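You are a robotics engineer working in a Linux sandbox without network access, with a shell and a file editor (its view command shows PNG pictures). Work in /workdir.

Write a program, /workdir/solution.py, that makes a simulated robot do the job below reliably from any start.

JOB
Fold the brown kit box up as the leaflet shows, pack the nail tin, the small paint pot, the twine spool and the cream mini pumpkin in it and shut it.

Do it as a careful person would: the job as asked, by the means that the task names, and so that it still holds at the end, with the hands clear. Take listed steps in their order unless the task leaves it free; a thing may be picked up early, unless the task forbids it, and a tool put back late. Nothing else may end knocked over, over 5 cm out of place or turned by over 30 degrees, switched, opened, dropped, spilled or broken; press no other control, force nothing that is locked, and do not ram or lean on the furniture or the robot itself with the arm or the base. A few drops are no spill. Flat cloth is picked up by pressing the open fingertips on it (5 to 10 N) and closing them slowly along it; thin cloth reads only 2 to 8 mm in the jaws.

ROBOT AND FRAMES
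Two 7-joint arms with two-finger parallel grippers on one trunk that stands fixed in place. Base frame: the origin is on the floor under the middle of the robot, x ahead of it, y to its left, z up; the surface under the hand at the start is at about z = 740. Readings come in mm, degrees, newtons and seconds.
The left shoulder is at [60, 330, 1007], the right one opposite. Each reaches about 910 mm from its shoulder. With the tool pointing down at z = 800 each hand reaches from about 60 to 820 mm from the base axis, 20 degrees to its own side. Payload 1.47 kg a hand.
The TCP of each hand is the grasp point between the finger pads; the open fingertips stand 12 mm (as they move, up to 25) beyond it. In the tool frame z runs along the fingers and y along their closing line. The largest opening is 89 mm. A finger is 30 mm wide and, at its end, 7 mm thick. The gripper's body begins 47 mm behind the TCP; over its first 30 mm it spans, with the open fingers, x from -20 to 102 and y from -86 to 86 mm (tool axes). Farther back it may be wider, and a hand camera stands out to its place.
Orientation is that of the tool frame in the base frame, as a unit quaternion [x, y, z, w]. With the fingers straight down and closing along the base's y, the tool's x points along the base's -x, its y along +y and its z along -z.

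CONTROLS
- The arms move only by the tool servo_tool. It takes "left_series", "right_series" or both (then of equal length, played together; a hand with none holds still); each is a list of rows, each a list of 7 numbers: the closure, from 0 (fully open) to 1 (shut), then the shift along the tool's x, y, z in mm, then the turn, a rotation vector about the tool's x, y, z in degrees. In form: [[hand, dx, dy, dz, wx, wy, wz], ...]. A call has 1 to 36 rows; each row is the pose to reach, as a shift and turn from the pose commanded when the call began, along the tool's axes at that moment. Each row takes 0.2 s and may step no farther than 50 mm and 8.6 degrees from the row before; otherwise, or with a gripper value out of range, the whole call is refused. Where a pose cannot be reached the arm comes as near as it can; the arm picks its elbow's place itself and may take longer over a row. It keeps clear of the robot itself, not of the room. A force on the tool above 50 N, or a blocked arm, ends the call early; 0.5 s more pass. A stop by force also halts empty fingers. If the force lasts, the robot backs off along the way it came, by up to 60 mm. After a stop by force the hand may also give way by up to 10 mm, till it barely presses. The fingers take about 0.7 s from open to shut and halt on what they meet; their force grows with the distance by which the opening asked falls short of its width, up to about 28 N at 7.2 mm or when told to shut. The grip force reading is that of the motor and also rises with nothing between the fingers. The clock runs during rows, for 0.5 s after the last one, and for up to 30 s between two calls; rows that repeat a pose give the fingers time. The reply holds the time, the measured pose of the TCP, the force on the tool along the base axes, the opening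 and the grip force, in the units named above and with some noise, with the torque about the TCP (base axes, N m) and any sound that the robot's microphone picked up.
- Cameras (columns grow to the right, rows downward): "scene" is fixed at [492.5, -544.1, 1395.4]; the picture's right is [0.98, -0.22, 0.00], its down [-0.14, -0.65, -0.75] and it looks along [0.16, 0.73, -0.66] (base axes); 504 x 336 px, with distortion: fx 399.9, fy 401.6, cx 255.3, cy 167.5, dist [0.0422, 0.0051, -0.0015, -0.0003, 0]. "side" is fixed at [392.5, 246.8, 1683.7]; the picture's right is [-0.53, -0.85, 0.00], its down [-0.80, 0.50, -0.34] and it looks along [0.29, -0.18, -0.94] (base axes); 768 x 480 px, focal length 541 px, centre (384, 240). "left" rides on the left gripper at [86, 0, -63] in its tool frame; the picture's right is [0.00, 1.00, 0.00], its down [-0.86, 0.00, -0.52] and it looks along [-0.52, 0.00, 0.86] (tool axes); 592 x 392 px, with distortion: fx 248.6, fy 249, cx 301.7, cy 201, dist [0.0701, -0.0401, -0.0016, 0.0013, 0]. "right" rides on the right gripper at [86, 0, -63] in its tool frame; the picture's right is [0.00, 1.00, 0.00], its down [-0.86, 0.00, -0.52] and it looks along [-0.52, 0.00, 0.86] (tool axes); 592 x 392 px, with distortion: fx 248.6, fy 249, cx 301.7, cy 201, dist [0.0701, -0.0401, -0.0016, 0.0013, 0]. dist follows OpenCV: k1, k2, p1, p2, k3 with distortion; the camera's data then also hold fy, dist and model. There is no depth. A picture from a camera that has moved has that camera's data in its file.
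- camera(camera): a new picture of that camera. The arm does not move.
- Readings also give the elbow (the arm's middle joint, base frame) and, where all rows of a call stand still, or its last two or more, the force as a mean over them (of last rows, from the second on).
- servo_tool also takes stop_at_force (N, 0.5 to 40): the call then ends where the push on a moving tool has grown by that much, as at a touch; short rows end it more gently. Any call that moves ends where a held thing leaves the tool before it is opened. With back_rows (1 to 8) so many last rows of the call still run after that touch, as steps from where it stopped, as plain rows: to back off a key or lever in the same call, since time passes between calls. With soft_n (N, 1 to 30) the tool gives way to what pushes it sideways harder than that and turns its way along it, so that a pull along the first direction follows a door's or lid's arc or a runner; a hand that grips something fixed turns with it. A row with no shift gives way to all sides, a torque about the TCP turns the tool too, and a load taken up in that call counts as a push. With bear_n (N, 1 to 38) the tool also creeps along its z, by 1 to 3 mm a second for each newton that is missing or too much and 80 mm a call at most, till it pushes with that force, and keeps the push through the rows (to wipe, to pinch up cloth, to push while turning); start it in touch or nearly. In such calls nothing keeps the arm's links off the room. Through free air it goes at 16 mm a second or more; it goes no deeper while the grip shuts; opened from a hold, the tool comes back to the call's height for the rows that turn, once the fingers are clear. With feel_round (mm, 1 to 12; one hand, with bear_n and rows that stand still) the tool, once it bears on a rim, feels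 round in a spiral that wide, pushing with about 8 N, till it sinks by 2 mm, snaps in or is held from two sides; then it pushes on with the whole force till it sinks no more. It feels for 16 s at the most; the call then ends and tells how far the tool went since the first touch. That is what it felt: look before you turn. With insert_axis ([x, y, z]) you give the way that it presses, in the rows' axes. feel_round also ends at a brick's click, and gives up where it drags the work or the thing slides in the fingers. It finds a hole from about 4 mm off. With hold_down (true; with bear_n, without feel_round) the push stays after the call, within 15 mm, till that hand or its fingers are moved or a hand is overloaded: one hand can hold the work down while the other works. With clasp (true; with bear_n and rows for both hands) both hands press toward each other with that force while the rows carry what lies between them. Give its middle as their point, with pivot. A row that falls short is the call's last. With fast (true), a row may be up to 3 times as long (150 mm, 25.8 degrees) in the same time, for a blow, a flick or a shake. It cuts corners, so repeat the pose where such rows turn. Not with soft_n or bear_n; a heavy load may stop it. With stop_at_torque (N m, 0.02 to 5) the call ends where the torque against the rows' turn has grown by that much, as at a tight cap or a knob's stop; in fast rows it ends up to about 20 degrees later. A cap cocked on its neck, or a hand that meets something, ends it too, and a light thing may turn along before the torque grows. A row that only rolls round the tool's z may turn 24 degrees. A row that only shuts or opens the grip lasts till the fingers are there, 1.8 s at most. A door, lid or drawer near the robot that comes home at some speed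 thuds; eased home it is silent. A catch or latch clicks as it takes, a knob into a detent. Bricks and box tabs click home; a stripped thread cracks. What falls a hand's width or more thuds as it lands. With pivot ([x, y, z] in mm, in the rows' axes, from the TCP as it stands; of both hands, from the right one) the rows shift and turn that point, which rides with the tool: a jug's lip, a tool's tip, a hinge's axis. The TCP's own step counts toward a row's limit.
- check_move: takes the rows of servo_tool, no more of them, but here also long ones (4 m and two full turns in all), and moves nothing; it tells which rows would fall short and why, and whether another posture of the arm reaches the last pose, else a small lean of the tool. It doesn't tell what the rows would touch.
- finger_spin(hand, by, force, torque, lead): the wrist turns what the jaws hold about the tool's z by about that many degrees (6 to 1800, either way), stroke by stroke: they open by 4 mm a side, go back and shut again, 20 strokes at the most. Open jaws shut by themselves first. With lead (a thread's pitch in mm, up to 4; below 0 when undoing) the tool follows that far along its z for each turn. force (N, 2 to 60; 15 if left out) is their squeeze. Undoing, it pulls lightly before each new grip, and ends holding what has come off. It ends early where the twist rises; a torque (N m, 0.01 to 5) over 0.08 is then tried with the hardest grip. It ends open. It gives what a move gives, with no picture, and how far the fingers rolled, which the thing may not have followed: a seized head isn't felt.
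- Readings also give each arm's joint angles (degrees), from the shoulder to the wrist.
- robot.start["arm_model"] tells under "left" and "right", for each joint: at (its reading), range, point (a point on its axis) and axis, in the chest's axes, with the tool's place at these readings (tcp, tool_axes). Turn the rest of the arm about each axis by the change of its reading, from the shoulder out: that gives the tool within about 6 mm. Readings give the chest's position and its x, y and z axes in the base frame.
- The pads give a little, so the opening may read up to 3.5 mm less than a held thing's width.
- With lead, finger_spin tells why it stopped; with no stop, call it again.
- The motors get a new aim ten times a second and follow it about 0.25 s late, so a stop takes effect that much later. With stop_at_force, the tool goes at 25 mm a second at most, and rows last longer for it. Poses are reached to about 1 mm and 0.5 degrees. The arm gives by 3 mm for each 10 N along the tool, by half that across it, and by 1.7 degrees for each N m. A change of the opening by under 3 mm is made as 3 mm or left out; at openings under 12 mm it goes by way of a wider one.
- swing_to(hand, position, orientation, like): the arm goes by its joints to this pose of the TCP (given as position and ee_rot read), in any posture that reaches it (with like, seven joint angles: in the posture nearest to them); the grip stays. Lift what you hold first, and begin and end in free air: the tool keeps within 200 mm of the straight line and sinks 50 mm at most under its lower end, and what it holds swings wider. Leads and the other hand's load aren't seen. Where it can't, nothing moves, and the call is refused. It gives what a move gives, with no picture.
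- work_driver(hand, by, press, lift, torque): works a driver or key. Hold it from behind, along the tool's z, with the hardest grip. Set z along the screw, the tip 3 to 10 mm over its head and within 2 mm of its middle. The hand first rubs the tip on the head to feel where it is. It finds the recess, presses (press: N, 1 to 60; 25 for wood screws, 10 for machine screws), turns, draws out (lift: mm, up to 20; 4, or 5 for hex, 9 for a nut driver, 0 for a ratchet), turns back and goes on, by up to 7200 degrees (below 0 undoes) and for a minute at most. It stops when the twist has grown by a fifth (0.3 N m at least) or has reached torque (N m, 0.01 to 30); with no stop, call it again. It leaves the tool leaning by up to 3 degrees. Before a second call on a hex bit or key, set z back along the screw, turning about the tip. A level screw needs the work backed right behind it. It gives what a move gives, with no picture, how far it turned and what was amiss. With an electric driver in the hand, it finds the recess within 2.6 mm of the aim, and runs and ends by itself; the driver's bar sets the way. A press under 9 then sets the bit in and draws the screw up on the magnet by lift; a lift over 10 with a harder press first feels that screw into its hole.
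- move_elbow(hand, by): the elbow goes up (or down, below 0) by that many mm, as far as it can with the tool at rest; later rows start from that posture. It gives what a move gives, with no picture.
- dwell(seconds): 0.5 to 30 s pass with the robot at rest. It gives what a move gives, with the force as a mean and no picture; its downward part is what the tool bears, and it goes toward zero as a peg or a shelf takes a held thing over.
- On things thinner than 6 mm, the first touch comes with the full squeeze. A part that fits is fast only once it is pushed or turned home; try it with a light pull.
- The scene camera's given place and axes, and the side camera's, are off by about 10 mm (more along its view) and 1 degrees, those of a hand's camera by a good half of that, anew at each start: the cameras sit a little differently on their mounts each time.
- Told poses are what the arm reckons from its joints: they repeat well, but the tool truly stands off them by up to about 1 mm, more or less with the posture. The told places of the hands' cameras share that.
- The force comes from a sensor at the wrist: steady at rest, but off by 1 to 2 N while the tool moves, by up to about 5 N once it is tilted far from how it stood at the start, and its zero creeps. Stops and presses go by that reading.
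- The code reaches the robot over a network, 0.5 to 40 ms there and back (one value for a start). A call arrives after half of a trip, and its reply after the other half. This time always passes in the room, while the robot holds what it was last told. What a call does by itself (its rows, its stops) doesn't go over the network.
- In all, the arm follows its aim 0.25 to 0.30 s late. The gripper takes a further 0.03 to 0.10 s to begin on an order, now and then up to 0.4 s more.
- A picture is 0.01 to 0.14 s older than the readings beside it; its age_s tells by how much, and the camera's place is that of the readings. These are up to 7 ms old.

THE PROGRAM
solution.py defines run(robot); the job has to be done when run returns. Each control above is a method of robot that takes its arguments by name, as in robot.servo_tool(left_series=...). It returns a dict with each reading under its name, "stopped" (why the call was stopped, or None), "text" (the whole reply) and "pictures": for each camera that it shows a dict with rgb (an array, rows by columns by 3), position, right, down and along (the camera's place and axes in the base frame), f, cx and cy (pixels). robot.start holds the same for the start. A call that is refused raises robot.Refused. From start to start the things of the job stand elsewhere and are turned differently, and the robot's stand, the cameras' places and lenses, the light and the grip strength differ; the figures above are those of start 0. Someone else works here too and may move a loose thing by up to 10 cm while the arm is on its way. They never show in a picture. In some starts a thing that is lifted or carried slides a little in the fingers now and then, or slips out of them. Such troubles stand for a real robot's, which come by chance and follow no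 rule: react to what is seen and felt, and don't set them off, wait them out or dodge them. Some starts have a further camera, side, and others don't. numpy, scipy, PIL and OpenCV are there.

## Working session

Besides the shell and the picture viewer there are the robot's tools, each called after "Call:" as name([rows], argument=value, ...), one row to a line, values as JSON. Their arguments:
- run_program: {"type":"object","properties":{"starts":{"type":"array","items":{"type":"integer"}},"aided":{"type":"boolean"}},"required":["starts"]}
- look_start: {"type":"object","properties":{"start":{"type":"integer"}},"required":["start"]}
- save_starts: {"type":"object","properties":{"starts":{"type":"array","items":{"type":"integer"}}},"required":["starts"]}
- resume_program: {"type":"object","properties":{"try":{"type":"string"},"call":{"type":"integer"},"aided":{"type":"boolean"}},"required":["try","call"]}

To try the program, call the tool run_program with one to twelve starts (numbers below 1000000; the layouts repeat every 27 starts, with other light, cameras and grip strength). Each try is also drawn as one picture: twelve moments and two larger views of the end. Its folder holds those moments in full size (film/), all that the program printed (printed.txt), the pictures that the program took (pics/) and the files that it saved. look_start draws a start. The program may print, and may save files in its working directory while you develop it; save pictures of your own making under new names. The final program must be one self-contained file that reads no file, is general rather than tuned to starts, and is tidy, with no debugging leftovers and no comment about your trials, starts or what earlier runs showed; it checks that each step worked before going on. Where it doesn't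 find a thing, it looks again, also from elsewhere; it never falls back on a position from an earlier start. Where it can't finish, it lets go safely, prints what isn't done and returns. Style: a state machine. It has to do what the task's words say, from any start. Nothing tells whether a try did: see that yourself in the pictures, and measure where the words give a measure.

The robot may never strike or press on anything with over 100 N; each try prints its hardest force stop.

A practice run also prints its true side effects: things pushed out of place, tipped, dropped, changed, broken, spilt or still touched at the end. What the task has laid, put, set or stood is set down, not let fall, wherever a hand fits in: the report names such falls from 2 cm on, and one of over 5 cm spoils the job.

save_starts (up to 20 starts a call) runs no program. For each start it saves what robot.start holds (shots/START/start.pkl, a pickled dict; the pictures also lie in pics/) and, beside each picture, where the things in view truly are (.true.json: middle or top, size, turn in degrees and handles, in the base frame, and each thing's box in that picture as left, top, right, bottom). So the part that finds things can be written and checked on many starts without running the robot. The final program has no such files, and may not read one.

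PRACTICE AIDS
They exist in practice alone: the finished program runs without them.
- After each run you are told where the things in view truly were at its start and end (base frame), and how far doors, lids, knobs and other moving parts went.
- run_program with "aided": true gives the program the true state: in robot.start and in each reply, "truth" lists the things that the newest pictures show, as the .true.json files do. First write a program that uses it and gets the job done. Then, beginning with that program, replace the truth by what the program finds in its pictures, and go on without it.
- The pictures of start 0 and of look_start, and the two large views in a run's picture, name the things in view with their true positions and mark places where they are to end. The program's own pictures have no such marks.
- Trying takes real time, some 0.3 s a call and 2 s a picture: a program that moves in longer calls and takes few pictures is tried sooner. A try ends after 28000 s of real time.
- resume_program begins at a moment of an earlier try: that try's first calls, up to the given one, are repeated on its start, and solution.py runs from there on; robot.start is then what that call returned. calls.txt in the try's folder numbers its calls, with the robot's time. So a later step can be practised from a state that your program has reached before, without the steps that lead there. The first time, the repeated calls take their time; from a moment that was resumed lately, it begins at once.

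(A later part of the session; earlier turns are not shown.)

View /workdir/pics/side0.png

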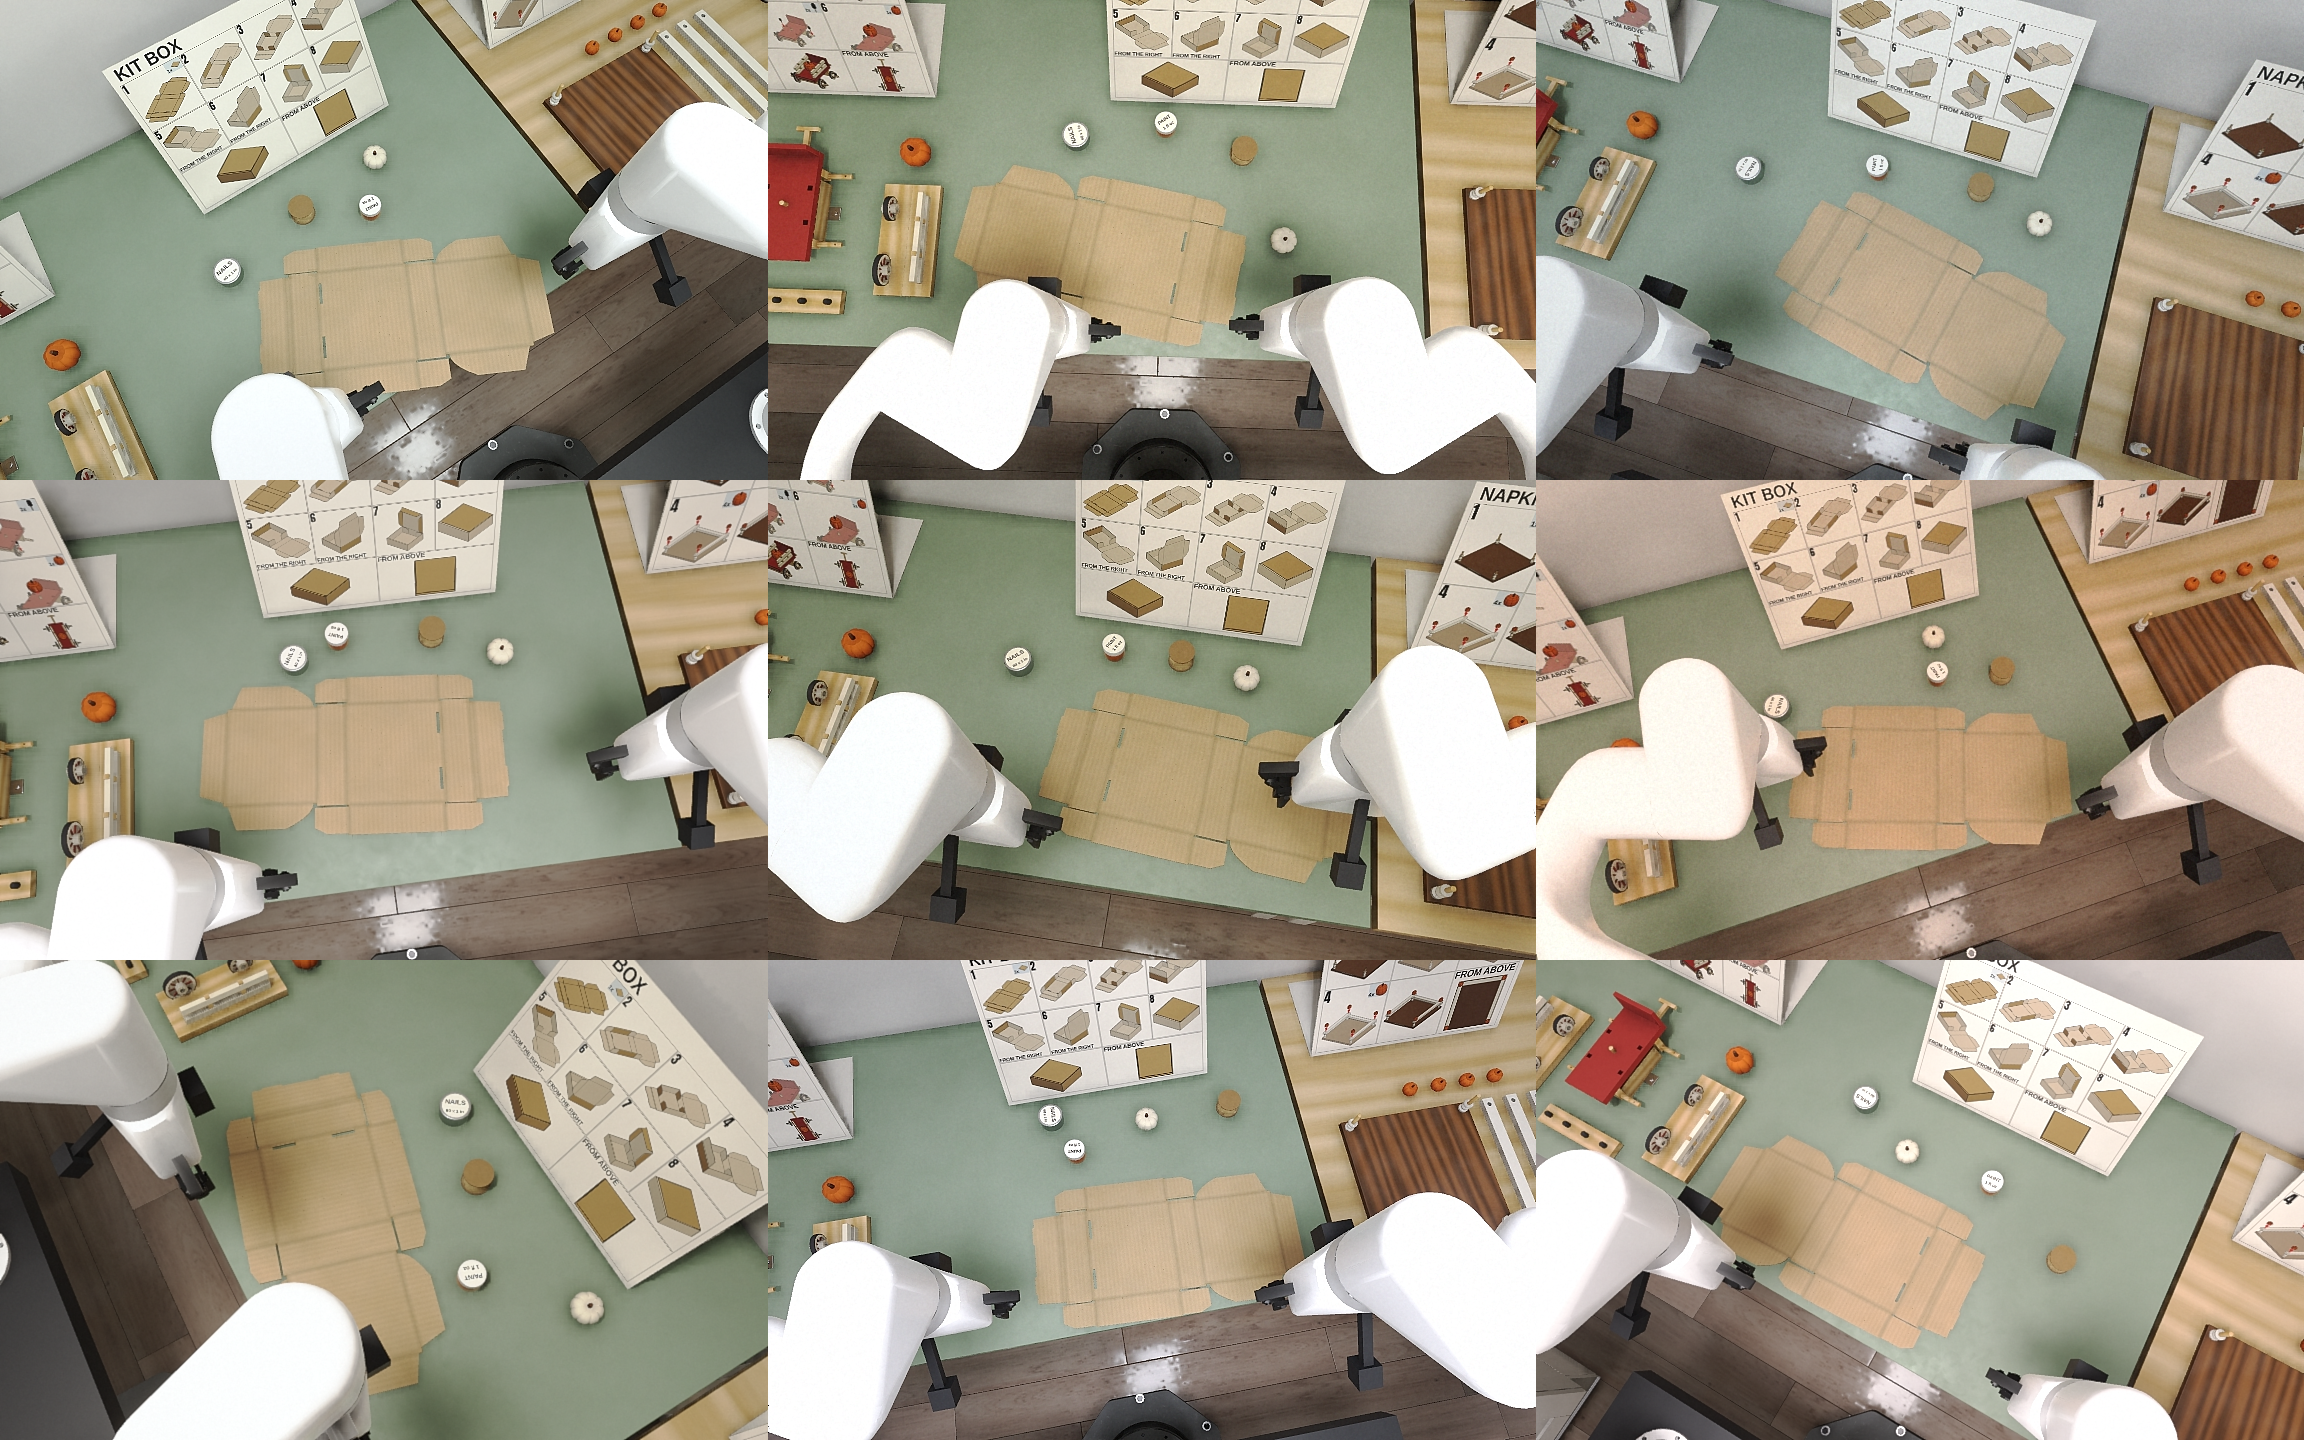

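View /workdir/pics/side1.png

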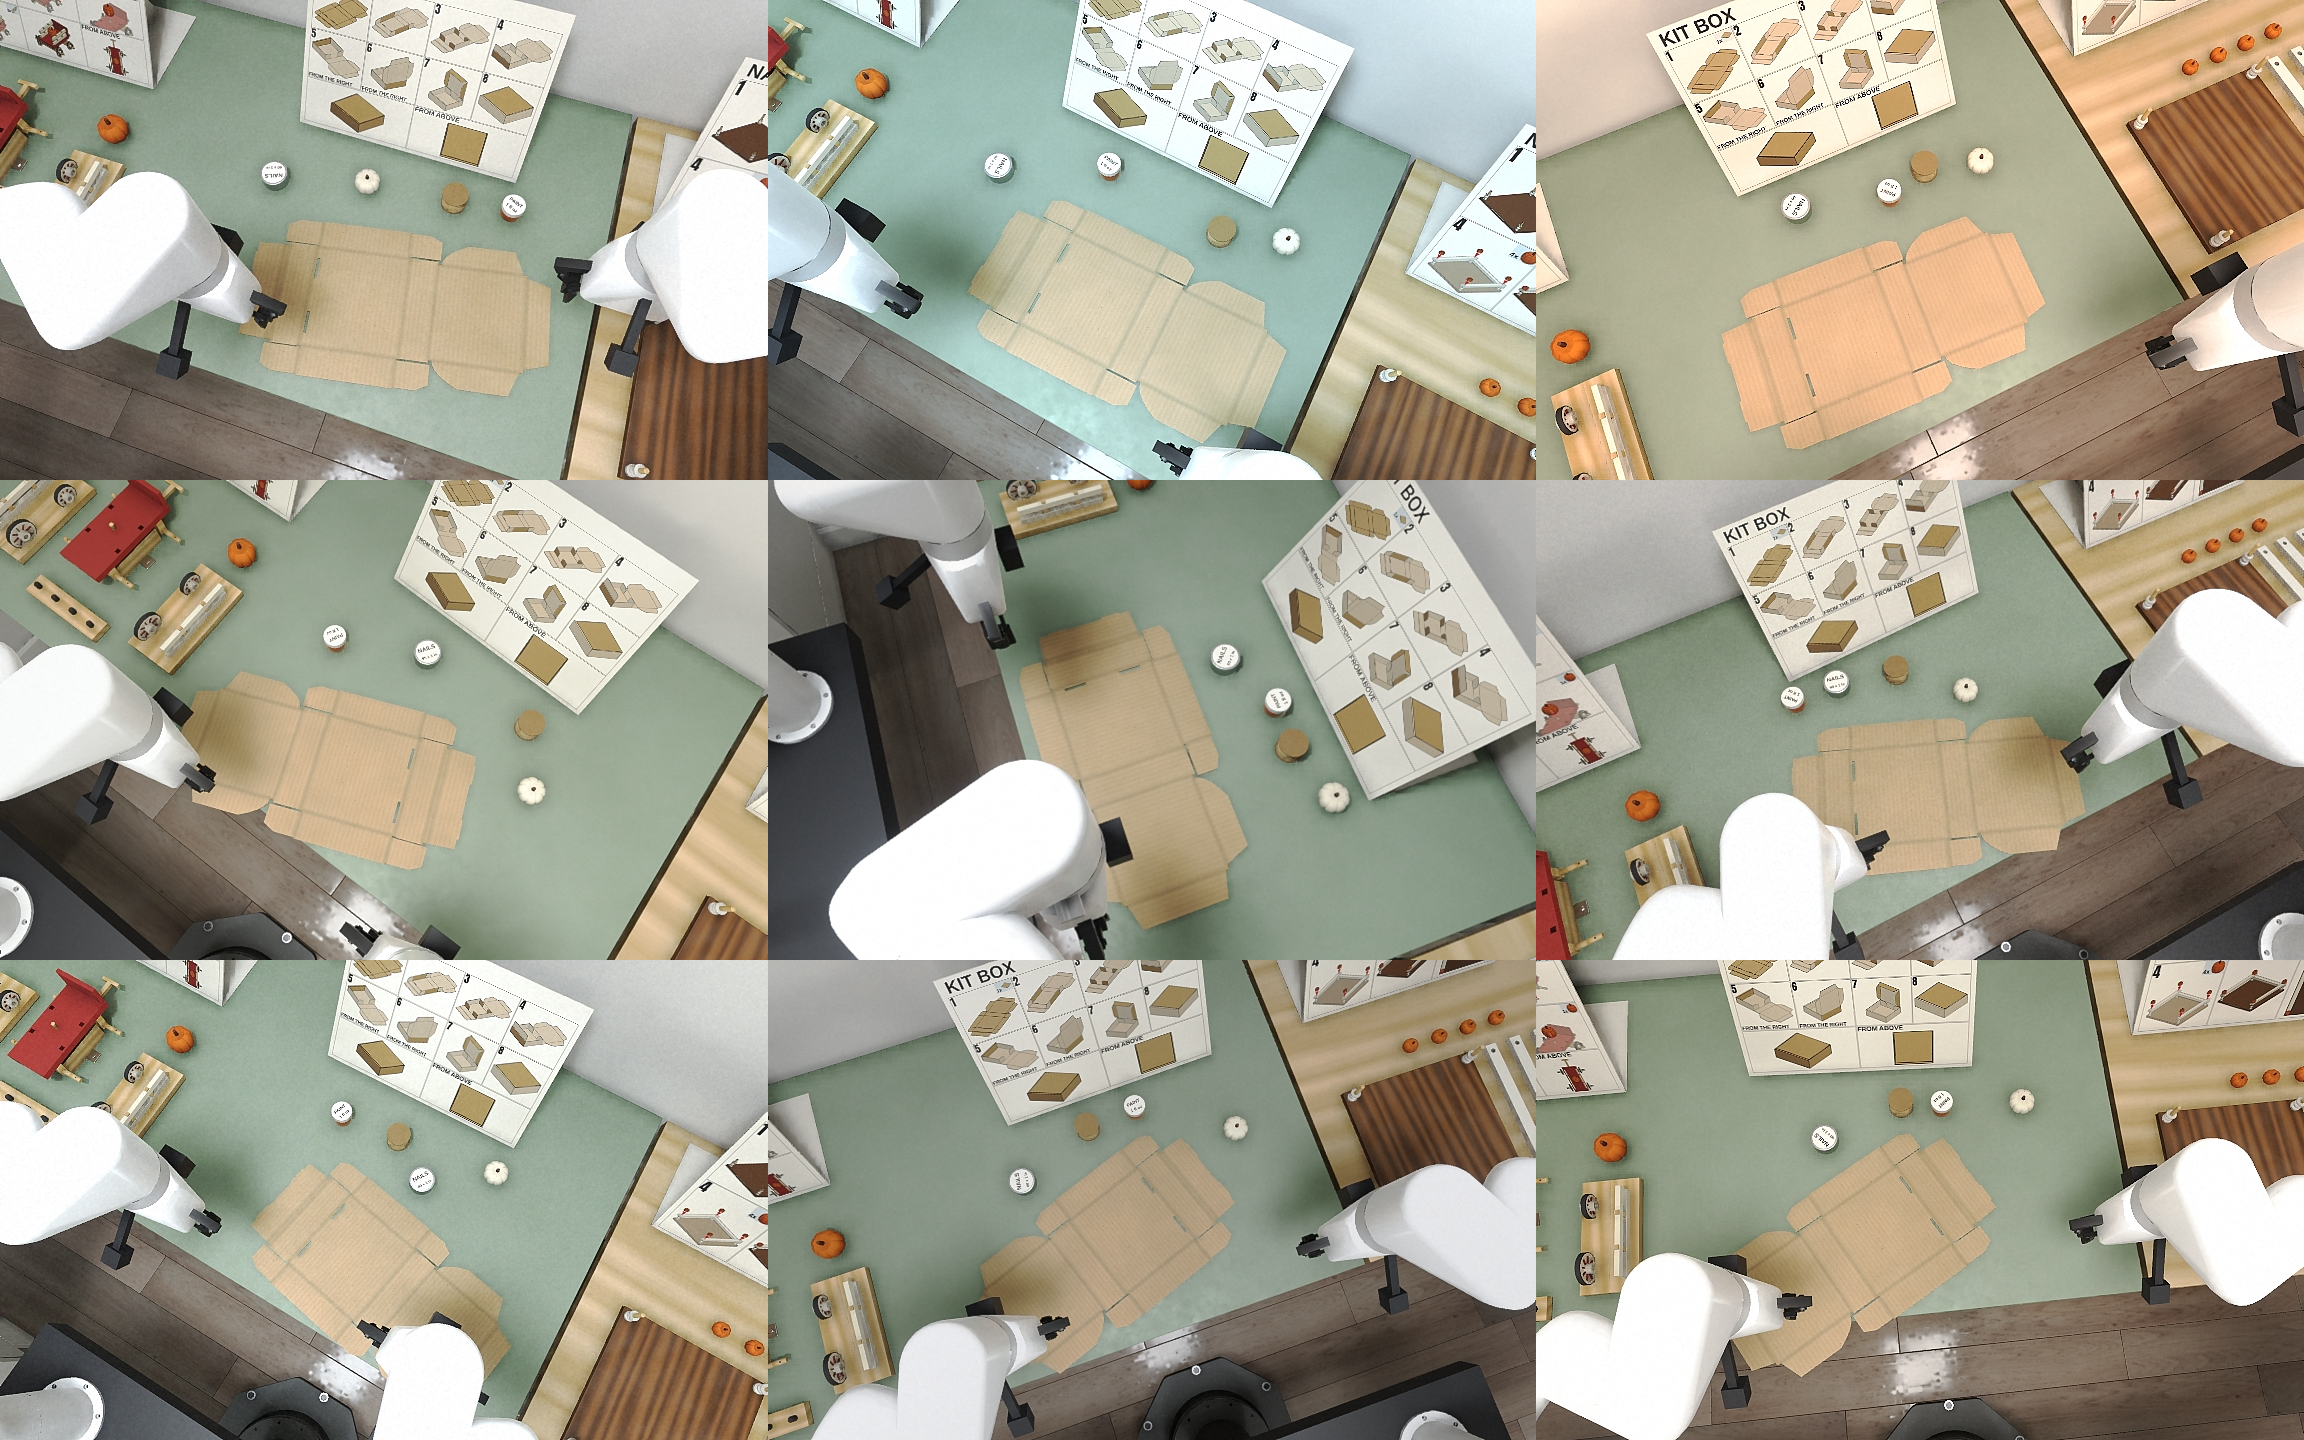

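View /workdir/pics/side2.png

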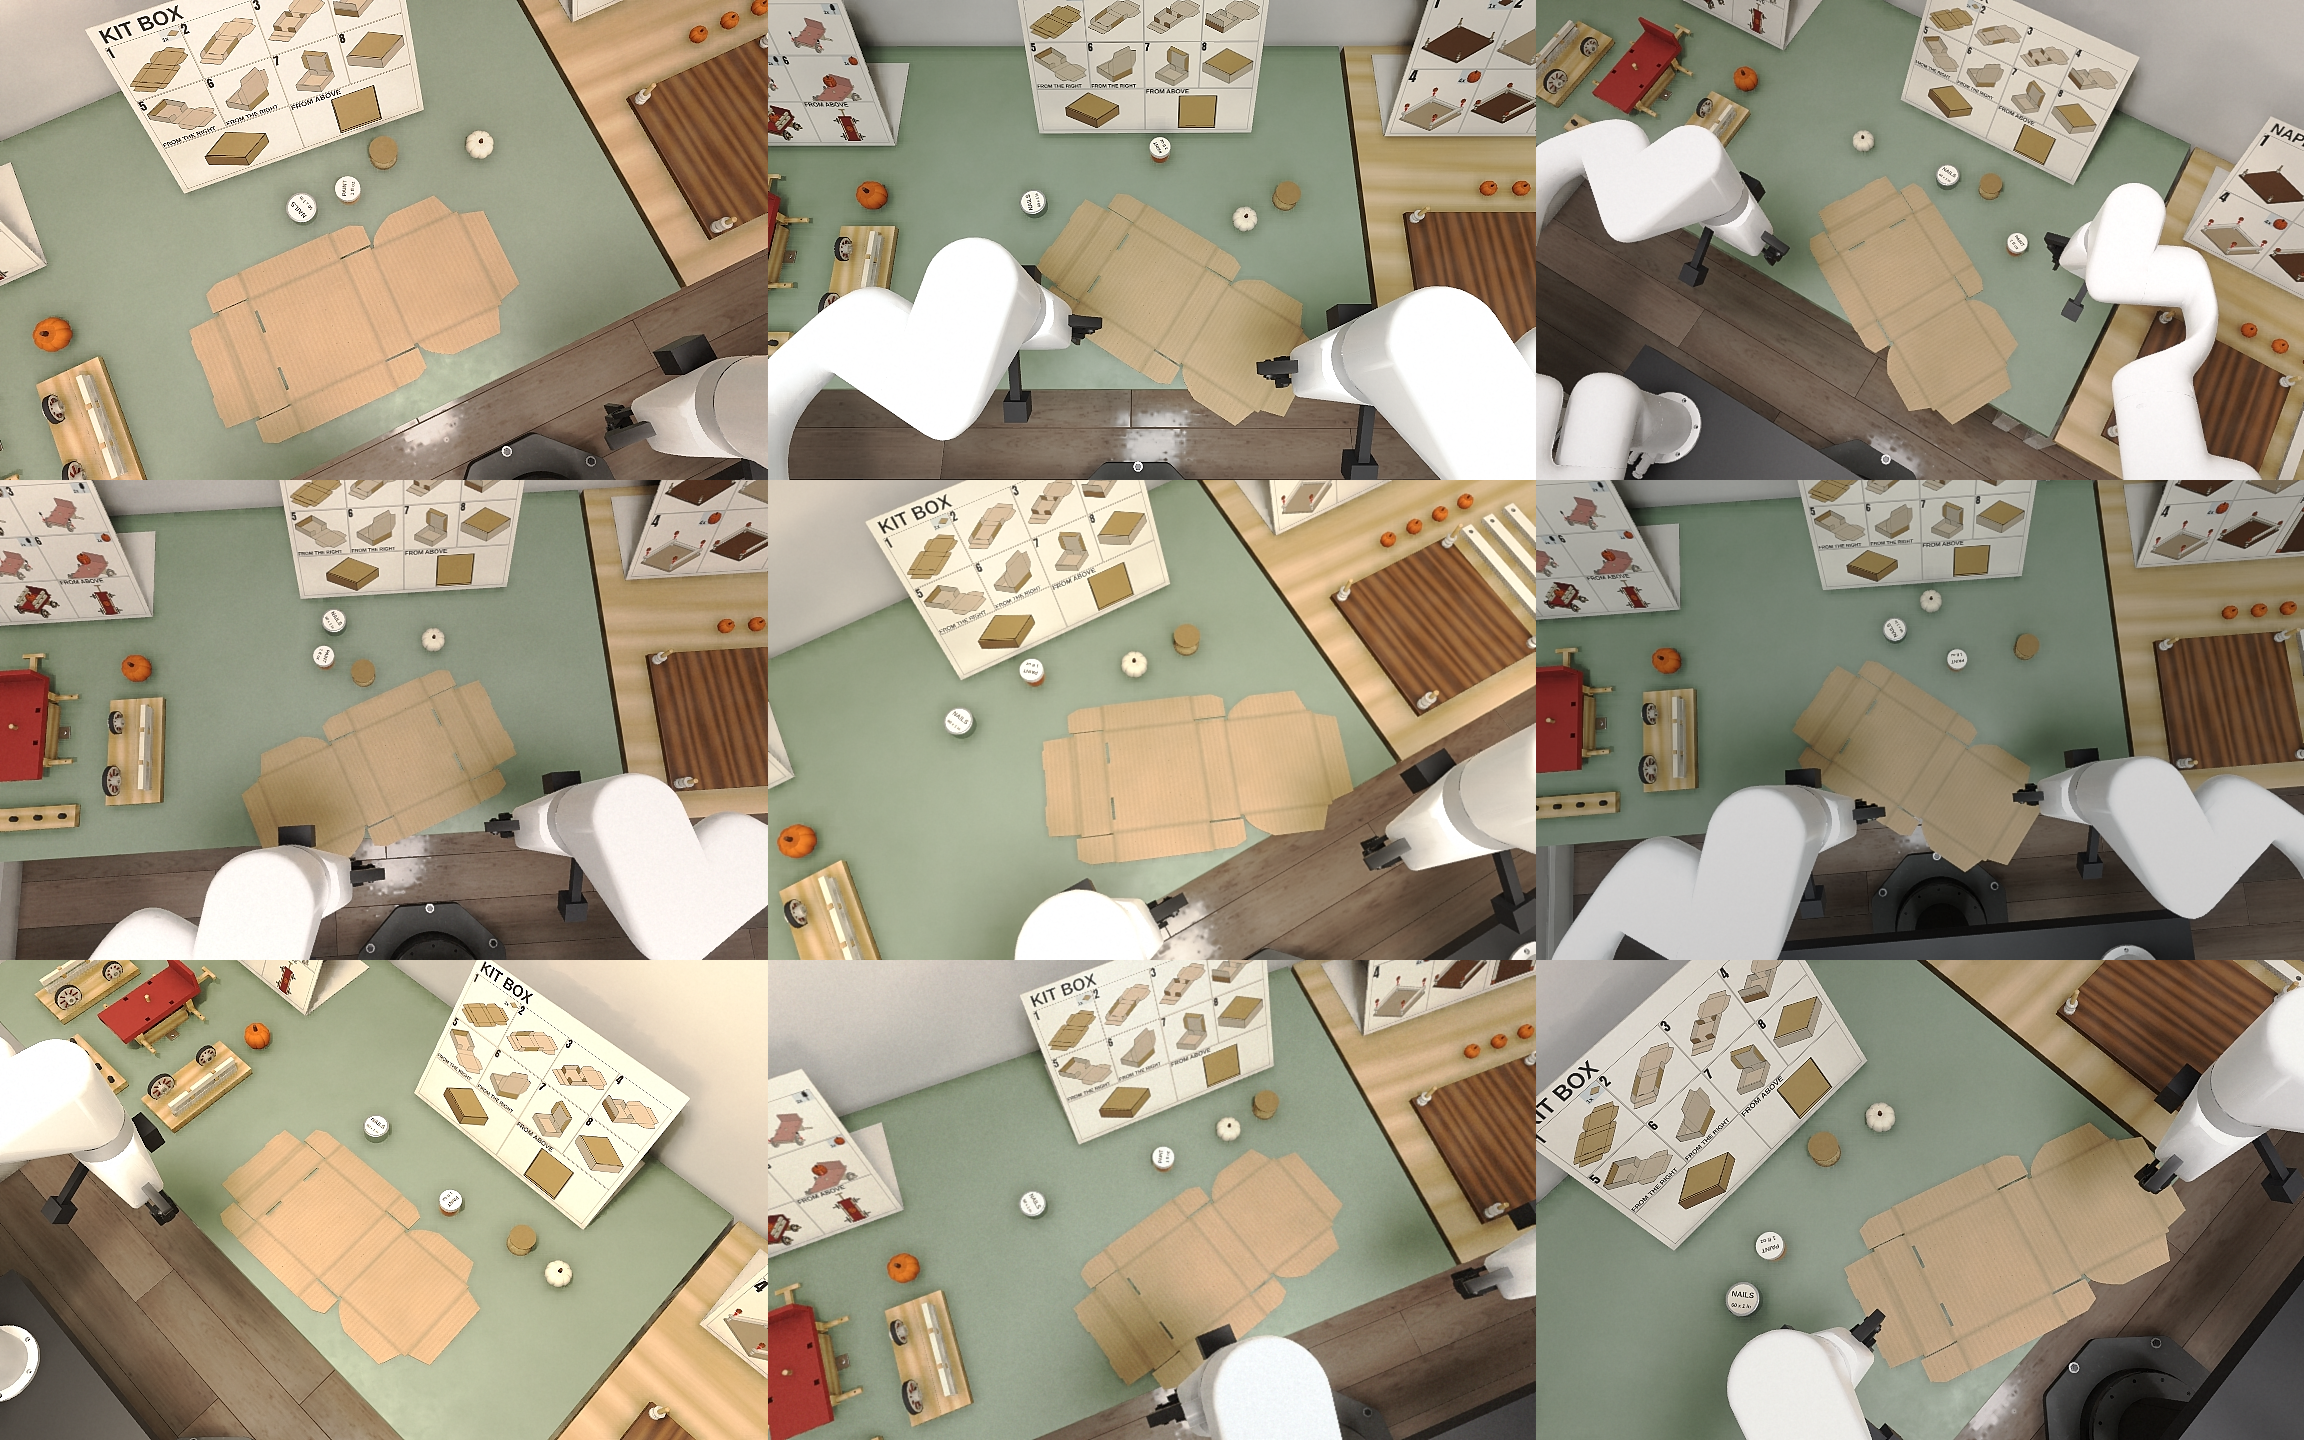

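```bash
cd /workdir; python3 -c "
import json,glob,numpy as np
from collections import defaultdict
A=defaultdict(list)
for s in range(27):
    th={}
    for f in glob.glob(f'shots/{s}/pics/*.true.json'):
        for t in json.load(open(f))['things']: th[t['name']]=t
    b=th['brown kit box']; c=np.array(b['centre']); 
    a=np.radians(b['yaw']); R=np.array([[np.cos(a),-np.sin(a),0],[np.sin(a),np.cos(a),0],[0,0,1]])
    for n,t in th.items():
        if 'pivot' in t:
            A[n].append(np.r_[R.T@(np.array(t['centre'])-c),R.T@(np.array(t['pivot'])-c),R.T@np.array(t['axis']),t['shut_open'], R.T@(np.array(t['handles'][0])-c) if 'handles' in t else [0,0,0]])
        if 'top' in t: print(s,R.T@(np.array(t['top'])-c))
np.set_printoptions(precision=1,suppress=True,linewidth=200)
for n,v in A.items(): print(n[14:].ljust(18),len(v),np.mean(v,0))
"
```

```text
0 [-0.87674229  1.79758809  2.        ]
1 [-0.34729636  1.96961551  2.        ]
2 [0.60000919 2.15406336 2.        ]
3 [-0.17431149  1.9923894   2.        ]
4 [-0.17431149  1.9923894   2.        ]
5 [-0.61803399  1.90211303  2.        ]
6 [-0.55127471  1.92252339  2.        ]
7 [-0.10467191  1.99725907  2.        ]
8 [0.06979899 1.99878165 2.        ]
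9 [0.34729636 1.96961551 2.        ]
10 [0.06979899 1.99878165 2.        ]
11 [-0.06975647  0.99756405  2.        ]
12 [0.7167359  1.86716085 2.        ]
13 [-2.4492936e-16  2.0000000e+00  2.0000000e+00]
14 [0.57521248 1.29194838 2.        ]
15 [-0.190809    0.98162718  2.        ]
16 [-0.25565233  2.22140538  2.        ]
17 [-0.3660254  1.3660254  2.       ]
18 [-0.03490481  1.99969539  2.        ]
19 [0.31812883 1.37796736 2.        ]
20 [0.38981009 1.35942933 2.        ]
21 [-0.21684453  2.2255288   2.        ]
22 [0.17797067 2.2289743  2.        ]
23 [-0.4433122   2.19168298  2.        ]
24 [0.06979899 1.99878165 2.        ]
25 [0.55127471 1.92252339 2.        ]
26 [0.21684453 2.2255288  2.        ]
lid flap           25 [  0.2 302.3   0.    0.2 282.8   0.    1.    0.    0.   90.    0.    0.3 314.7   0. ]
lid                26 [  0.3 206.4   0.    0.1 129.7   0.    1.    0.    0.   90.    0.    0.    0.    0. ]
right lid wing     22 [100.6 209.4   0.   82.1 206.4   0.    0.   -1.    0.   90.    0.  114.1 220.4   0. ]
left lid wing      13 [-100.   209.6    0.   -81.7  206.7    0.     0.     1.     0.    90.     0.  -113.6  220.5    0. ]
right front ear    21 [ 110.7 -107.2    0.   111.4  -78.1    0.    -1.    -0.     0.    90.     0.   106.3 -130.1    0. ]
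right side         19 [110.8   0.2   0.   86.7   0.1   0.    0.   -1.    0.   90.    0.    0.    0.    0. ]
back wall          22 [  0.1 105.9   0.    0.1  81.7   0.    1.   -0.    0.   90.    0.    0.    0.    0. ]
right back ear     20 [110.7 105.3   0.  111.4  78.3   0.    1.    0.    0.   90.    0.  106.3 125.8   0. ]
front wall         23 [   0.1 -105.6    0.    -0.   -81.3    0.    -1.    -0.     0.    90.     0.     0.     0.     0. ]
left back ear      10 [-110.4  105.6    0.  -111.2   78.5    0.     1.    -0.     0.    90.     0.  -100.7  126.     0. ]
left side          8 [-110.7    0.4    0.   -86.5    0.6    0.     0.     1.     0.    90.     0.     0.     0.     0. ]
inner wall         21 [  -0.2 -160.     0.    -0.1 -136.2    0.    -1.     0.     0.    90.     0.    -0.1 -175.6    0. ]
left front ear     13 [-110.9 -107.     0.  -111.5  -77.8    0.    -1.     0.     0.    90.     0.  -101.2 -129.7    0. ]
wall top           22 [  -0.1 -133.1    0.    -0.1 -129.4    0.    -1.     0.     0.    90.     0.     0.     0.     0. ]
```

```bash
mkdir -p /workdir/dev; cd /workdir; cat > dev/lib0.py <<'EOF'
import numpy as np, cv2, pickle
from scipy.spatial.transform import Rotation as Rot, Slerp
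np.set_printoptions(precision=1, suppress=True, linewidth=200)
def unit(v):
    v=np.asarray(v,float); return v/np.linalg.norm(v)
def frame(z,y):
    z=unit(z); y=np.asarray(y,float); y=unit(y-z*(y@z)); return np.column_stack([np.cross(y,z),y,z])
def frame_zx(z,x):
    z=unit(z); x=np.asarray(x,float); x=unit(x-z*(x@z)); return np.column_stack([x,np.cross(z,x),z])
def rot(axis,deg): return Rot.from_rotvec(unit(axis)*np.radians(deg)).as_matrix()
def project(pic,P):
    P=np.atleast_2d(P)-np.array(pic['position'])
    x=P@pic['right']; y=P@pic['down']; z=P@pic['along']
    x=x/z;y=y/z
    k1,k2,p1,p2,k3=pic.get('dist',[0]*5)
    r=x*x+y*y; g=1+k1*r+k2*r*r+k3*r**3
    u=x*g+2*p1*x*y+p2*(r+2*x*x); v=y*g+p1*(r+2*y*y)+2*p2*x*y
    return np.column_stack([u*pic['f']+pic['cx'],v*pic.get('fy',pic['f'])+pic['cy']])
def rays(pic,uv):
    K=np.array([[pic['f'],0,pic['cx']],[0,pic.get('fy',pic['f']),pic['cy']],[0,0,1.]])
    n=cv2.undistortPoints(np.atleast_2d(uv).astype(float).reshape(-1,1,2),K,np.array(pic.get('dist',[0]*5),float)).reshape(-1,2)
    return n[:,:1]*pic['right']+n[:,1:]*pic['down']+np.array(pic['along'])
def on_plane(pic,uv,z):
    d=rays(pic,uv); o=np.array(pic['position']); return o+d*((z-o[2])/d[:,2:])
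class Bot:
    def __init__(s,robot):
        s.r=robot; s.last=robot.start; s.cmd={}; s.grip={}
        for h in('left','right'):
            s.cmd[h]=s.pose(h); s.grip[h]=float(np.clip(1-s.last[h+'_gripper_width']/88.8,0,1))
    def pose(s,h): return np.array(s.last[h+'_position'],float),Rot.from_quat(s.last[h+'_ee_rot']).as_matrix()
    def go(s,h,p,R=None,g=None,step=45,**kw):
        p0,R0=s.cmd[h]; R=R0 if R is None else R; p=np.array(p,float)
        if g is not None: s.grip[h]=g
        rv=Rot.from_matrix(R0.T@R).as_rotvec(degrees=True)
        n=int(max(1,np.ceil(np.linalg.norm(p-p0)/step),np.ceil(np.linalg.norm(rv)/8)))
        rows=[[s.grip[h],*(R0.T@(p-p0)*k/n),*(rv*k/n)] for k in range(1,n+1)]
        s.last=s.r.servo_tool(**{h+'_series':[list(map(float,r)) for r in rows]},**kw)
        s.cmd[h]=(p,R) if not s.last['stopped'] else s.pose(h)
        print(s.last['text']); return s.last
    def snap(s,c,name):
        pic=s.r.camera(camera=c)['pictures'][c]; pickle.dump(pic,open(name+'.pkl','wb')); return pic
EOF
python3 - <<'EOF'
import sys; sys.path.insert(0,'dev')
from lib0 import *
d=pickle.load(open('shots/0/start.pkl','rb')); pic=d['pictures']['side']
print(on_plane(pic,[(204,213),(388,105)],740))
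# top-left corner by triangulation with scene
def tri(L):
    A=0;b=0
    for pic,uv in L:
        r=unit(rays(pic,uv)[0]); M=np.eye(3)-np.outer(r,r); A=A+M; b=b+M@pic['position']
    return np.linalg.solve(A,b)
print(tri([(pic,(103,67)),(d['pictures']['scene'],(405,28))]))
EOF
cat dev/lib0.py > solution.py; cat >> solution.py <<'EOF'
def run(robot):
    b=Bot(robot)
    def cam_pose(c,look):
        look=unit(look); right=unit(np.cross([0,0,1],look)); down=np.cross(look,right)
        C=np.column_stack([right,down,look]); T=np.array([[0,1,0],[-.8565,0,-.516],[-.516,0,.8565]]).T
        R=C@T.T
        return np.array(c)-R@[86,0,-63],R
    b.go('right',[400,-300,1050])
    for i,(c,l) in enumerate([([720,170,1060],[1,0,-.55]),([790,270,1060],[1,0,-.5]),([790,170,1060],[1,0,-.5]),([790,70,1060],[1,0,-.5]),([770,270,990],[1,0,-.5]),([770,70,990],[1,0,-.5])]):
        p,R=cam_pose(c,l); b.go('left',p,R); b.snap('left',f'leaf{i}')
    R=frame([0,0,-1],[0,1,0])@rot([0,1,0],31)
    for i,c in enumerate([[584,162,1000],[494,-24,1000],[631,257,950]]):
        b.go('left',np.array(c)-R@[86,0,-63],R); b.snap('left',f'blank{i}')
    b.snap('side','s'); b.snap('scene','sc')
EOF
```

```text
[[ 912.5  322.9  740. ]
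 [ 930.2 -100.   740. ]]
[1069.2  328.7  993.9]
```

```bash
cd /workdir; python3 - <<'EOF'
s=open('solution.py').read()
a=s.index("    for i,(c,l) in enumerate"); b=s.index("        p,R=cam_pose")
s=s[:a]+"    for i,(c,l) in enumerate([([760,115,1060],[1,0,-.75]),([860,220,1000],[1,0,-.7]),([860,110,1000],[1,0,-.7]),([850,10,1000],[1,-.1,-.7]),([760,115,1060],[1,0,-.75])]):\n"+s[b:]
open('solution.py','w').write(s)
EOF
```

```text
(no output)
```

Call:
run_program(starts=[0])

```text
start 0: the program ran to its end; ended at 17 s after 19 calls; force stops 0; side effects: none; picture: runs/003_start0/film.png
truly, at the start (base frame, mm): brown kit box middle [584.0, 162.0, 741.0], turned 154.0 degrees; nail tin middle [778.0, 329.0, 753.0], turned -77.0 degrees; brown kit box inside top [584.0, 160.0, 743.0], turned 154.0 degrees; small paint pot middle [748.0, 50.0, 757.0], turned 87.0 degrees; twine spool middle [813.0, 159.0, 757.0], turned 169.0 degrees; cream mini pumpkin middle [835.0, -13.0, 758.0], turned -25.0 degrees; brown kit box lid flap middle [452.0, -110.0, 741.0], turned to 0.0 degrees (shut 90.0, open 0.0); brown kit box lid middle [494.0, -24.0, 741.0], turned to -0.0 degrees (shut 90.0, open 0.0); brown kit box right lid wing middle [402.0, 18.0, 741.0], turned to 0.0 degrees (shut 90.0, open 0.0); brown kit box left lid wing middle [583.0, -70.0, 741.0], turned to 0.0 degrees (shut 90.0, open 0.0); brown kit box right front ear middle [532.0, 307.0, 741.0], turned to -0.0 degrees (shut 90.0, open 0.0); brown kit box right side middle [485.0, 210.0, 741.0], turned to 0.0 degrees (shut 90.0, open 0.0); brown kit box back wall middle [538.0, 67.0, 741.0], turned to -0.0 degrees (shut 90.0, open 0.0); brown kit box right back ear middle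 [439.0, 116.0, 741.0], turned to 0.0 degrees (shut 90.0, open 0.0); brown kit box front wall middle [631.0, 257.0, 741.0], turned to -0.0 degrees (shut 90.0, open 0.0); brown kit box left back ear middle [638.0, 19.0, 741.0], turned to 0.0 degrees (shut 90.0, open 0.0)
truly, at the end (base frame, mm): brown kit box middle [584.0, 162.0, 741.0], turned 154.0 degrees; nail tin middle [778.0, 329.0, 753.0], turned -77.0 degrees; brown kit box inside top [584.0, 160.0, 743.0], turned 154.0 degrees; small paint pot middle [748.0, 50.0, 757.0], turned 87.0 degrees; twine spool middle [813.0, 159.0, 757.0], turned 169.0 degrees; cream mini pumpkin middle [835.0, -13.0, 758.0], turned -25.0 degrees; brown kit box right front ear middle [532.0, 307.0, 741.0], turned to -0.0 degrees (shut 90.0, open 0.0); brown kit box right side middle [485.0, 210.0, 741.0], turned to 0.0 degrees (shut 90.0, open 0.0); brown kit box inner wall middle [655.0, 306.0, 741.0], turned to -0.0 degrees (shut 90.0, open 0.0); brown kit box wall top middle [643.0, 282.0, 741.0], turned to -0.0 degrees (shut 90.0, open 0.0); brown kit box front wall middle [631.0, 257.0, 741.0], turned to -0.0 degrees (shut 90.0, open 0.0); stake side middle [635.0, 600.0, 769.0], turned -90.0 degrees; brown kit box right back ear middle [439.0, 116.0, 741.0], turned to 0.0 degrees (shut 90.0, open 0.0); large wheel middle [577.0, 660.0, 775.0], turned 180.0 degrees; wheel rack middle [635.0, 630.0, 748.0], turned -90.0 degrees; brown kit box left front ear middle [731.0, 210.0, 741.0], turned to -0.0 degrees (shut 90.0, open 0.0)
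truly, parts that move: brown kit box lid flap turns from 90 (shut) to 0 (open) degrees: 0 at the start, 0 to 0 on the way, 0 at the end; brown kit box lid turns from 90 (shut) to 0 (open) degrees: -0 at the start, -0 to -0 on the way, -0 at the end; brown kit box right lid wing turns from 90 (shut) to 0 (open) degrees: 0 at the start, 0 to 0 on the way, 0 at the end; brown kit box left lid wing turns from 90 (shut) to 0 (open) degrees: 0 at the start, 0 to 0 on the way, 0 at the end; brown kit box right front ear turns from 90 (shut) to 0 (open) degrees: -0 at the start, -0 to -0 on the way, -0 at the end; brown kit box right side turns from 90 (shut) to 0 (open) degrees: 0 at the start, 0 to 0 on the way, 0 at the end; brown kit box back wall turns from 90 (shut) to 0 (open) degrees: -0 at the start, -0 to -0 on the way, -0 at the end; brown kit box right back ear turns from 90 (shut) to 0 (open) degrees: 0 at the start, 0 to 0 on the way, 0 at the end
allow a turn about the tool's z of: [30.0, -320.0]
chest position: [-0.0, 0.3, 1007.1]
chest axes: [[1.0, 0.0002, 0.0], [-0.0002, 1.0, 0.0], [0.0, 0.0, 1.0]]
time: 12.6
left_position: [442.7, 282.3, 976.1]
left_ee_rot: [-0.042, 0.95, -0.011, -0.31]
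left_force: [0.4, -0.6, 0.0]
left_ft_torque: [0.05, 0.07, -0.05]
left_gripper_width: 88.8
left_gripper_force: 0.0
left_joint angles: [124.6, -72.1, -77.1, 94.2, -39.7, 123.1, -120.2]
left_elbow: [258.1, 527.9, 1108.0]
right_position: [401.1, -298.9, 1050.0]
right_ee_rot: [0.0, 1.0, 0.0, 0.0]
right_force: [0.0, 0.1, 0.2]
right_ft_torque: [-0.01, -0.01, 0.0]
right_gripper_width: 88.8
right_gripper_force: 0.1
right_joint angles: [24.1, -27.9, -15.0, 128.6, -7.1, 78.5, -167.8]
right_elbow: [-18.1, -379.9, 1290.0]
left joints allow a turn about the tool's z of: [80.0, -340.0]
chest position: [0.1, 0.1, 1007.1]
chest axes: [[1.0, 0.0001, -0.0001], [-0.0001, 1.0, 0.0001], [0.0001, -0.0001, 1.0]]
time: 14.2
left_position: [369.9, 89.5, 982.8]
left_ee_rot: [-0.042, 0.949, -0.01, -0.312]
left_force: [0.7, -0.6, -0.4]
left_ft_torque: [0.06, 0.12, -0.05]
left_gripper_width: 88.8
left_gripper_force: 0.1
left_joint angles: [141.4, -69.0, -78.1, 102.5, -31.0, 105.8, -100.4]
left_elbow: [303.0, 457.9, 1121.9]
right_position: [401.2, -298.7, 1050.0]
right_ee_rot: [0.0, 1.0, 0.0, 0.0]
right_force: [0.0, 0.2, 0.3]
right_ft_torque: [-0.03, -0.01, -0.01]
right_gripper_width: 88.8
right_gripper_force: 0.1
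right_joint angles: [24.1, -27.9, -14.9, 128.6, -7.1, 78.5, -167.8]
right_elbow: [-18.9, -380.1, 1290.1]
left joints allow a turn about the tool's z of: [100.0, -320.0]
chest position: [0.1, 0.2, 1007.1]
chest axes: [[1.0, 0.0, -0.0001], [0.0, 1.0, 0.0], [0.0001, 0.0, 1.0]]
time: 17.1
left_position: [476.3, 380.6, 921.5]
left_ee_rot: [-0.043, 0.949, -0.012, -0.311]
left_force: [0.5, -0.4, -0.1]
left_ft_torque: [0.02, 0.07, -0.03]
left_gripper_width: 88.8
left_gripper_force: 0.0
left_joint angles: [119.9, -75.3, -82.6, 88.5, -50.5, 125.9, -134.9]
left_elbow: [246.1, 548.0, 1088.0]
right_position: [400.9, -298.8, 1050.1]
right_ee_rot: [0.0, 1.0, 0.0, 0.0]
right_force: [-0.5, 0.4, 0.3]
right_ft_torque: [-0.06, -0.08, 0.0]
right_gripper_width: 88.8
right_gripper_force: 0.1
right_joint angles: [24.1, -27.9, -15.0, 128.7, -7.1, 78.5, -167.8]
right_elbow: [-18.9, -380.1, 1290.1]
left joints allow a turn about the tool's z of: [50.0, -350.0]
chest position: [-0.0, 0.2, 1007.1]
chest axes: [[1.0, 0.0, 0.0], [0.0, 1.0, 0.0], [0.0, 0.0, 1.0]]
```

```bash
cd /workdir; ls runs/003_start0 runs/003_start0/pics; cat runs/003_start0/calls.txt | cut -c1-200; grep -v -E "right_|chest|force|torque|elbow|width" runs/003_start0/printed.txt | cut -c1-400 | head -50; python3 -c "
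import pickle,cv2,numpy as np
for i in range(4):
    im=pickle.load(open(f'runs/003_start0/leaf{i}.pkl','rb'))['rgb'][::-1,::-1,::-1]
    cv2.imwrite(f'pics/leaf{i}.png',cv2.resize(im,None,fx=3,fy=3,interpolation=cv2.INTER_CUBIC))
"
```

```text
runs/003_start0:
blank0.pkl
blank1.pkl
blank2.pkl
calls.txt
film
film.png
leaf0.pkl
leaf1.pkl
leaf2.pkl
leaf3.pkl
leaf4.pkl
pics
printed.txt
s.pkl
sc.pkl
solution.py

runs/003_start0/pics:
000_left.json
000_left.png
000_right.json
000_right.png
000_scene.json
000_scene.png
000_side.json
000_side.png
004_left.json
004_left.png
006_left.json
006_left.png
008_left.json
008_left.png
010_left.json
010_left.png
013_left.json
013_left.png
015_left.json
015_left.png
017_left.json
017_left.png
020_left.json
020_left.png
021_side.json
021_side.png
022_scene.json
022_scene.png
1 2.4 s servo_tool
2 5.1 s servo_tool
3 5.1 s camera
4 6.7 s servo_tool
5 6.7 s camera
6 8.2 s servo_tool
7 8.2 s camera
8 9.1 s servo_tool
9 9.2 s camera
10 10.7 s servo_tool
11 10.7 s camera
12 12.6 s servo_tool
13 12.7 s camera
14 14.2 s servo_tool
15 14.2 s camera
16 17.1 s servo_tool
17 17.2 s camera
18 17.2 s camera
19 17.2 s camera
time: 2.4
left_position: [441.4, 301.0, 1038.6]
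left_ee_rot: [0.0, 1.0, 0.0, 0.0]
left_joint angles: [70.0, -34.3, -51.1, 122.7, -26.3, 81.5, -151.5]
right joints allow a turn about the tool's z of: [360.0, -10.0]
time: 5.1
left_position: [777.8, 151.7, 1035.0]
left_ee_rot: [0.001, 0.988, -0.002, 0.153]
left_joint angles: [175.5, -62.7, -103.5, 35.6, -72.1, 89.4, -149.9]
left hand out of reach, approached as far as the arm can: row 9 (row 9: joint 1 at its end (1 is at the shoulder); short by 9.0 mm and 0.0 degrees)
left joints allow a turn about the tool's z of: [20.0, -320.0]
time: 6.7
left_position: [793.4, 172.3, 1022.8]
left_ee_rot: [0.0, 0.988, -0.002, 0.157]
left_joint angles: [176.2, -67.9, -92.5, 30.9, -84.6, 91.5, -152.7]
left hand out of reach, approached as far as the arm can: row 1 (row 1: joint 1 at its end (1 is at the shoulder); short by 10.0 mm and 0.0 degrees)
left joints allow a turn about the tool's z of: [20.0, -320.0]
time: 8.2
left_position: [792.2, 161.9, 1021.5]
left_ee_rot: [0.0, 0.987, -0.003, 0.162]
left_joint angles: [175.3, -67.9, -92.3, 33.6, -84.6, 90.8, -150.8]
left hand out of reach, approached as far as the arm can: row 1 (row 1: joint 1 at its end (1 is at the shoulder); short by 25.0 mm and 0.0 degrees)
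left joints allow a turn about the tool's z of: [20.0, -320.0]
time: 9.1
left_position: [789.6, 150.2, 1021.2]
left_ee_rot: [0.004, 0.986, -0.004, 0.166]
left_joint angles: [174.6, -67.8, -92.1, 36.3, -84.5, 90.0, -149.2]
left hand out of reach, approached as far as the arm can: row 1 (row 1: joint 1 at its end (1 is at the shoulder); short by 25.0 mm and 1.0 degrees)
left joints allow a turn about the tool's z of: [20.0, -320.0]
time: 10.7
left_position: [694.8, 258.2, 1085.7]
left_ee_rot: [-0.041, 0.988, 0.009, 0.147]
left_joint angles: [140.2, -60.3, -77.5, 73.0, -76.2, 97.0, -137.1]
left joints allow a turn about the tool's z of: [30.0, -320.0]
time: 12.6
left_position: [442.7, 282.3, 976.1]
left_ee_rot: [-0.042, 0.95, -0.011, -0.31]
left_joint angles: [124.6, -72.1, -77.1, 94.2, -39.7, 123.1, -120.2]
left joints allow a turn about the tool's z of: [80.0, -340.0]
time: 14.2
left_position: [369.9, 89.5, 982.8]
left_ee_rot: [-0.042, 0.949, -0.01, -0.312]
left_joint angles: [141.4, -69.0, -78.1, 102.5, -31.0, 105.8, -100.4]
left joints allow a turn about the tool's z of: [100.0, -320.0]
time: 17.1
left_position: [476.3, 380.6, 921.5]
left_ee_rot: [-0.043, 0.949, -0.012, -0.311]
left_joint angles: [119.9, -75.3, -82.6, 88.5, -50.5, 125.9, -134.9]
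left joints allow a turn about the tool's z of: [50.0, -350.0]
```

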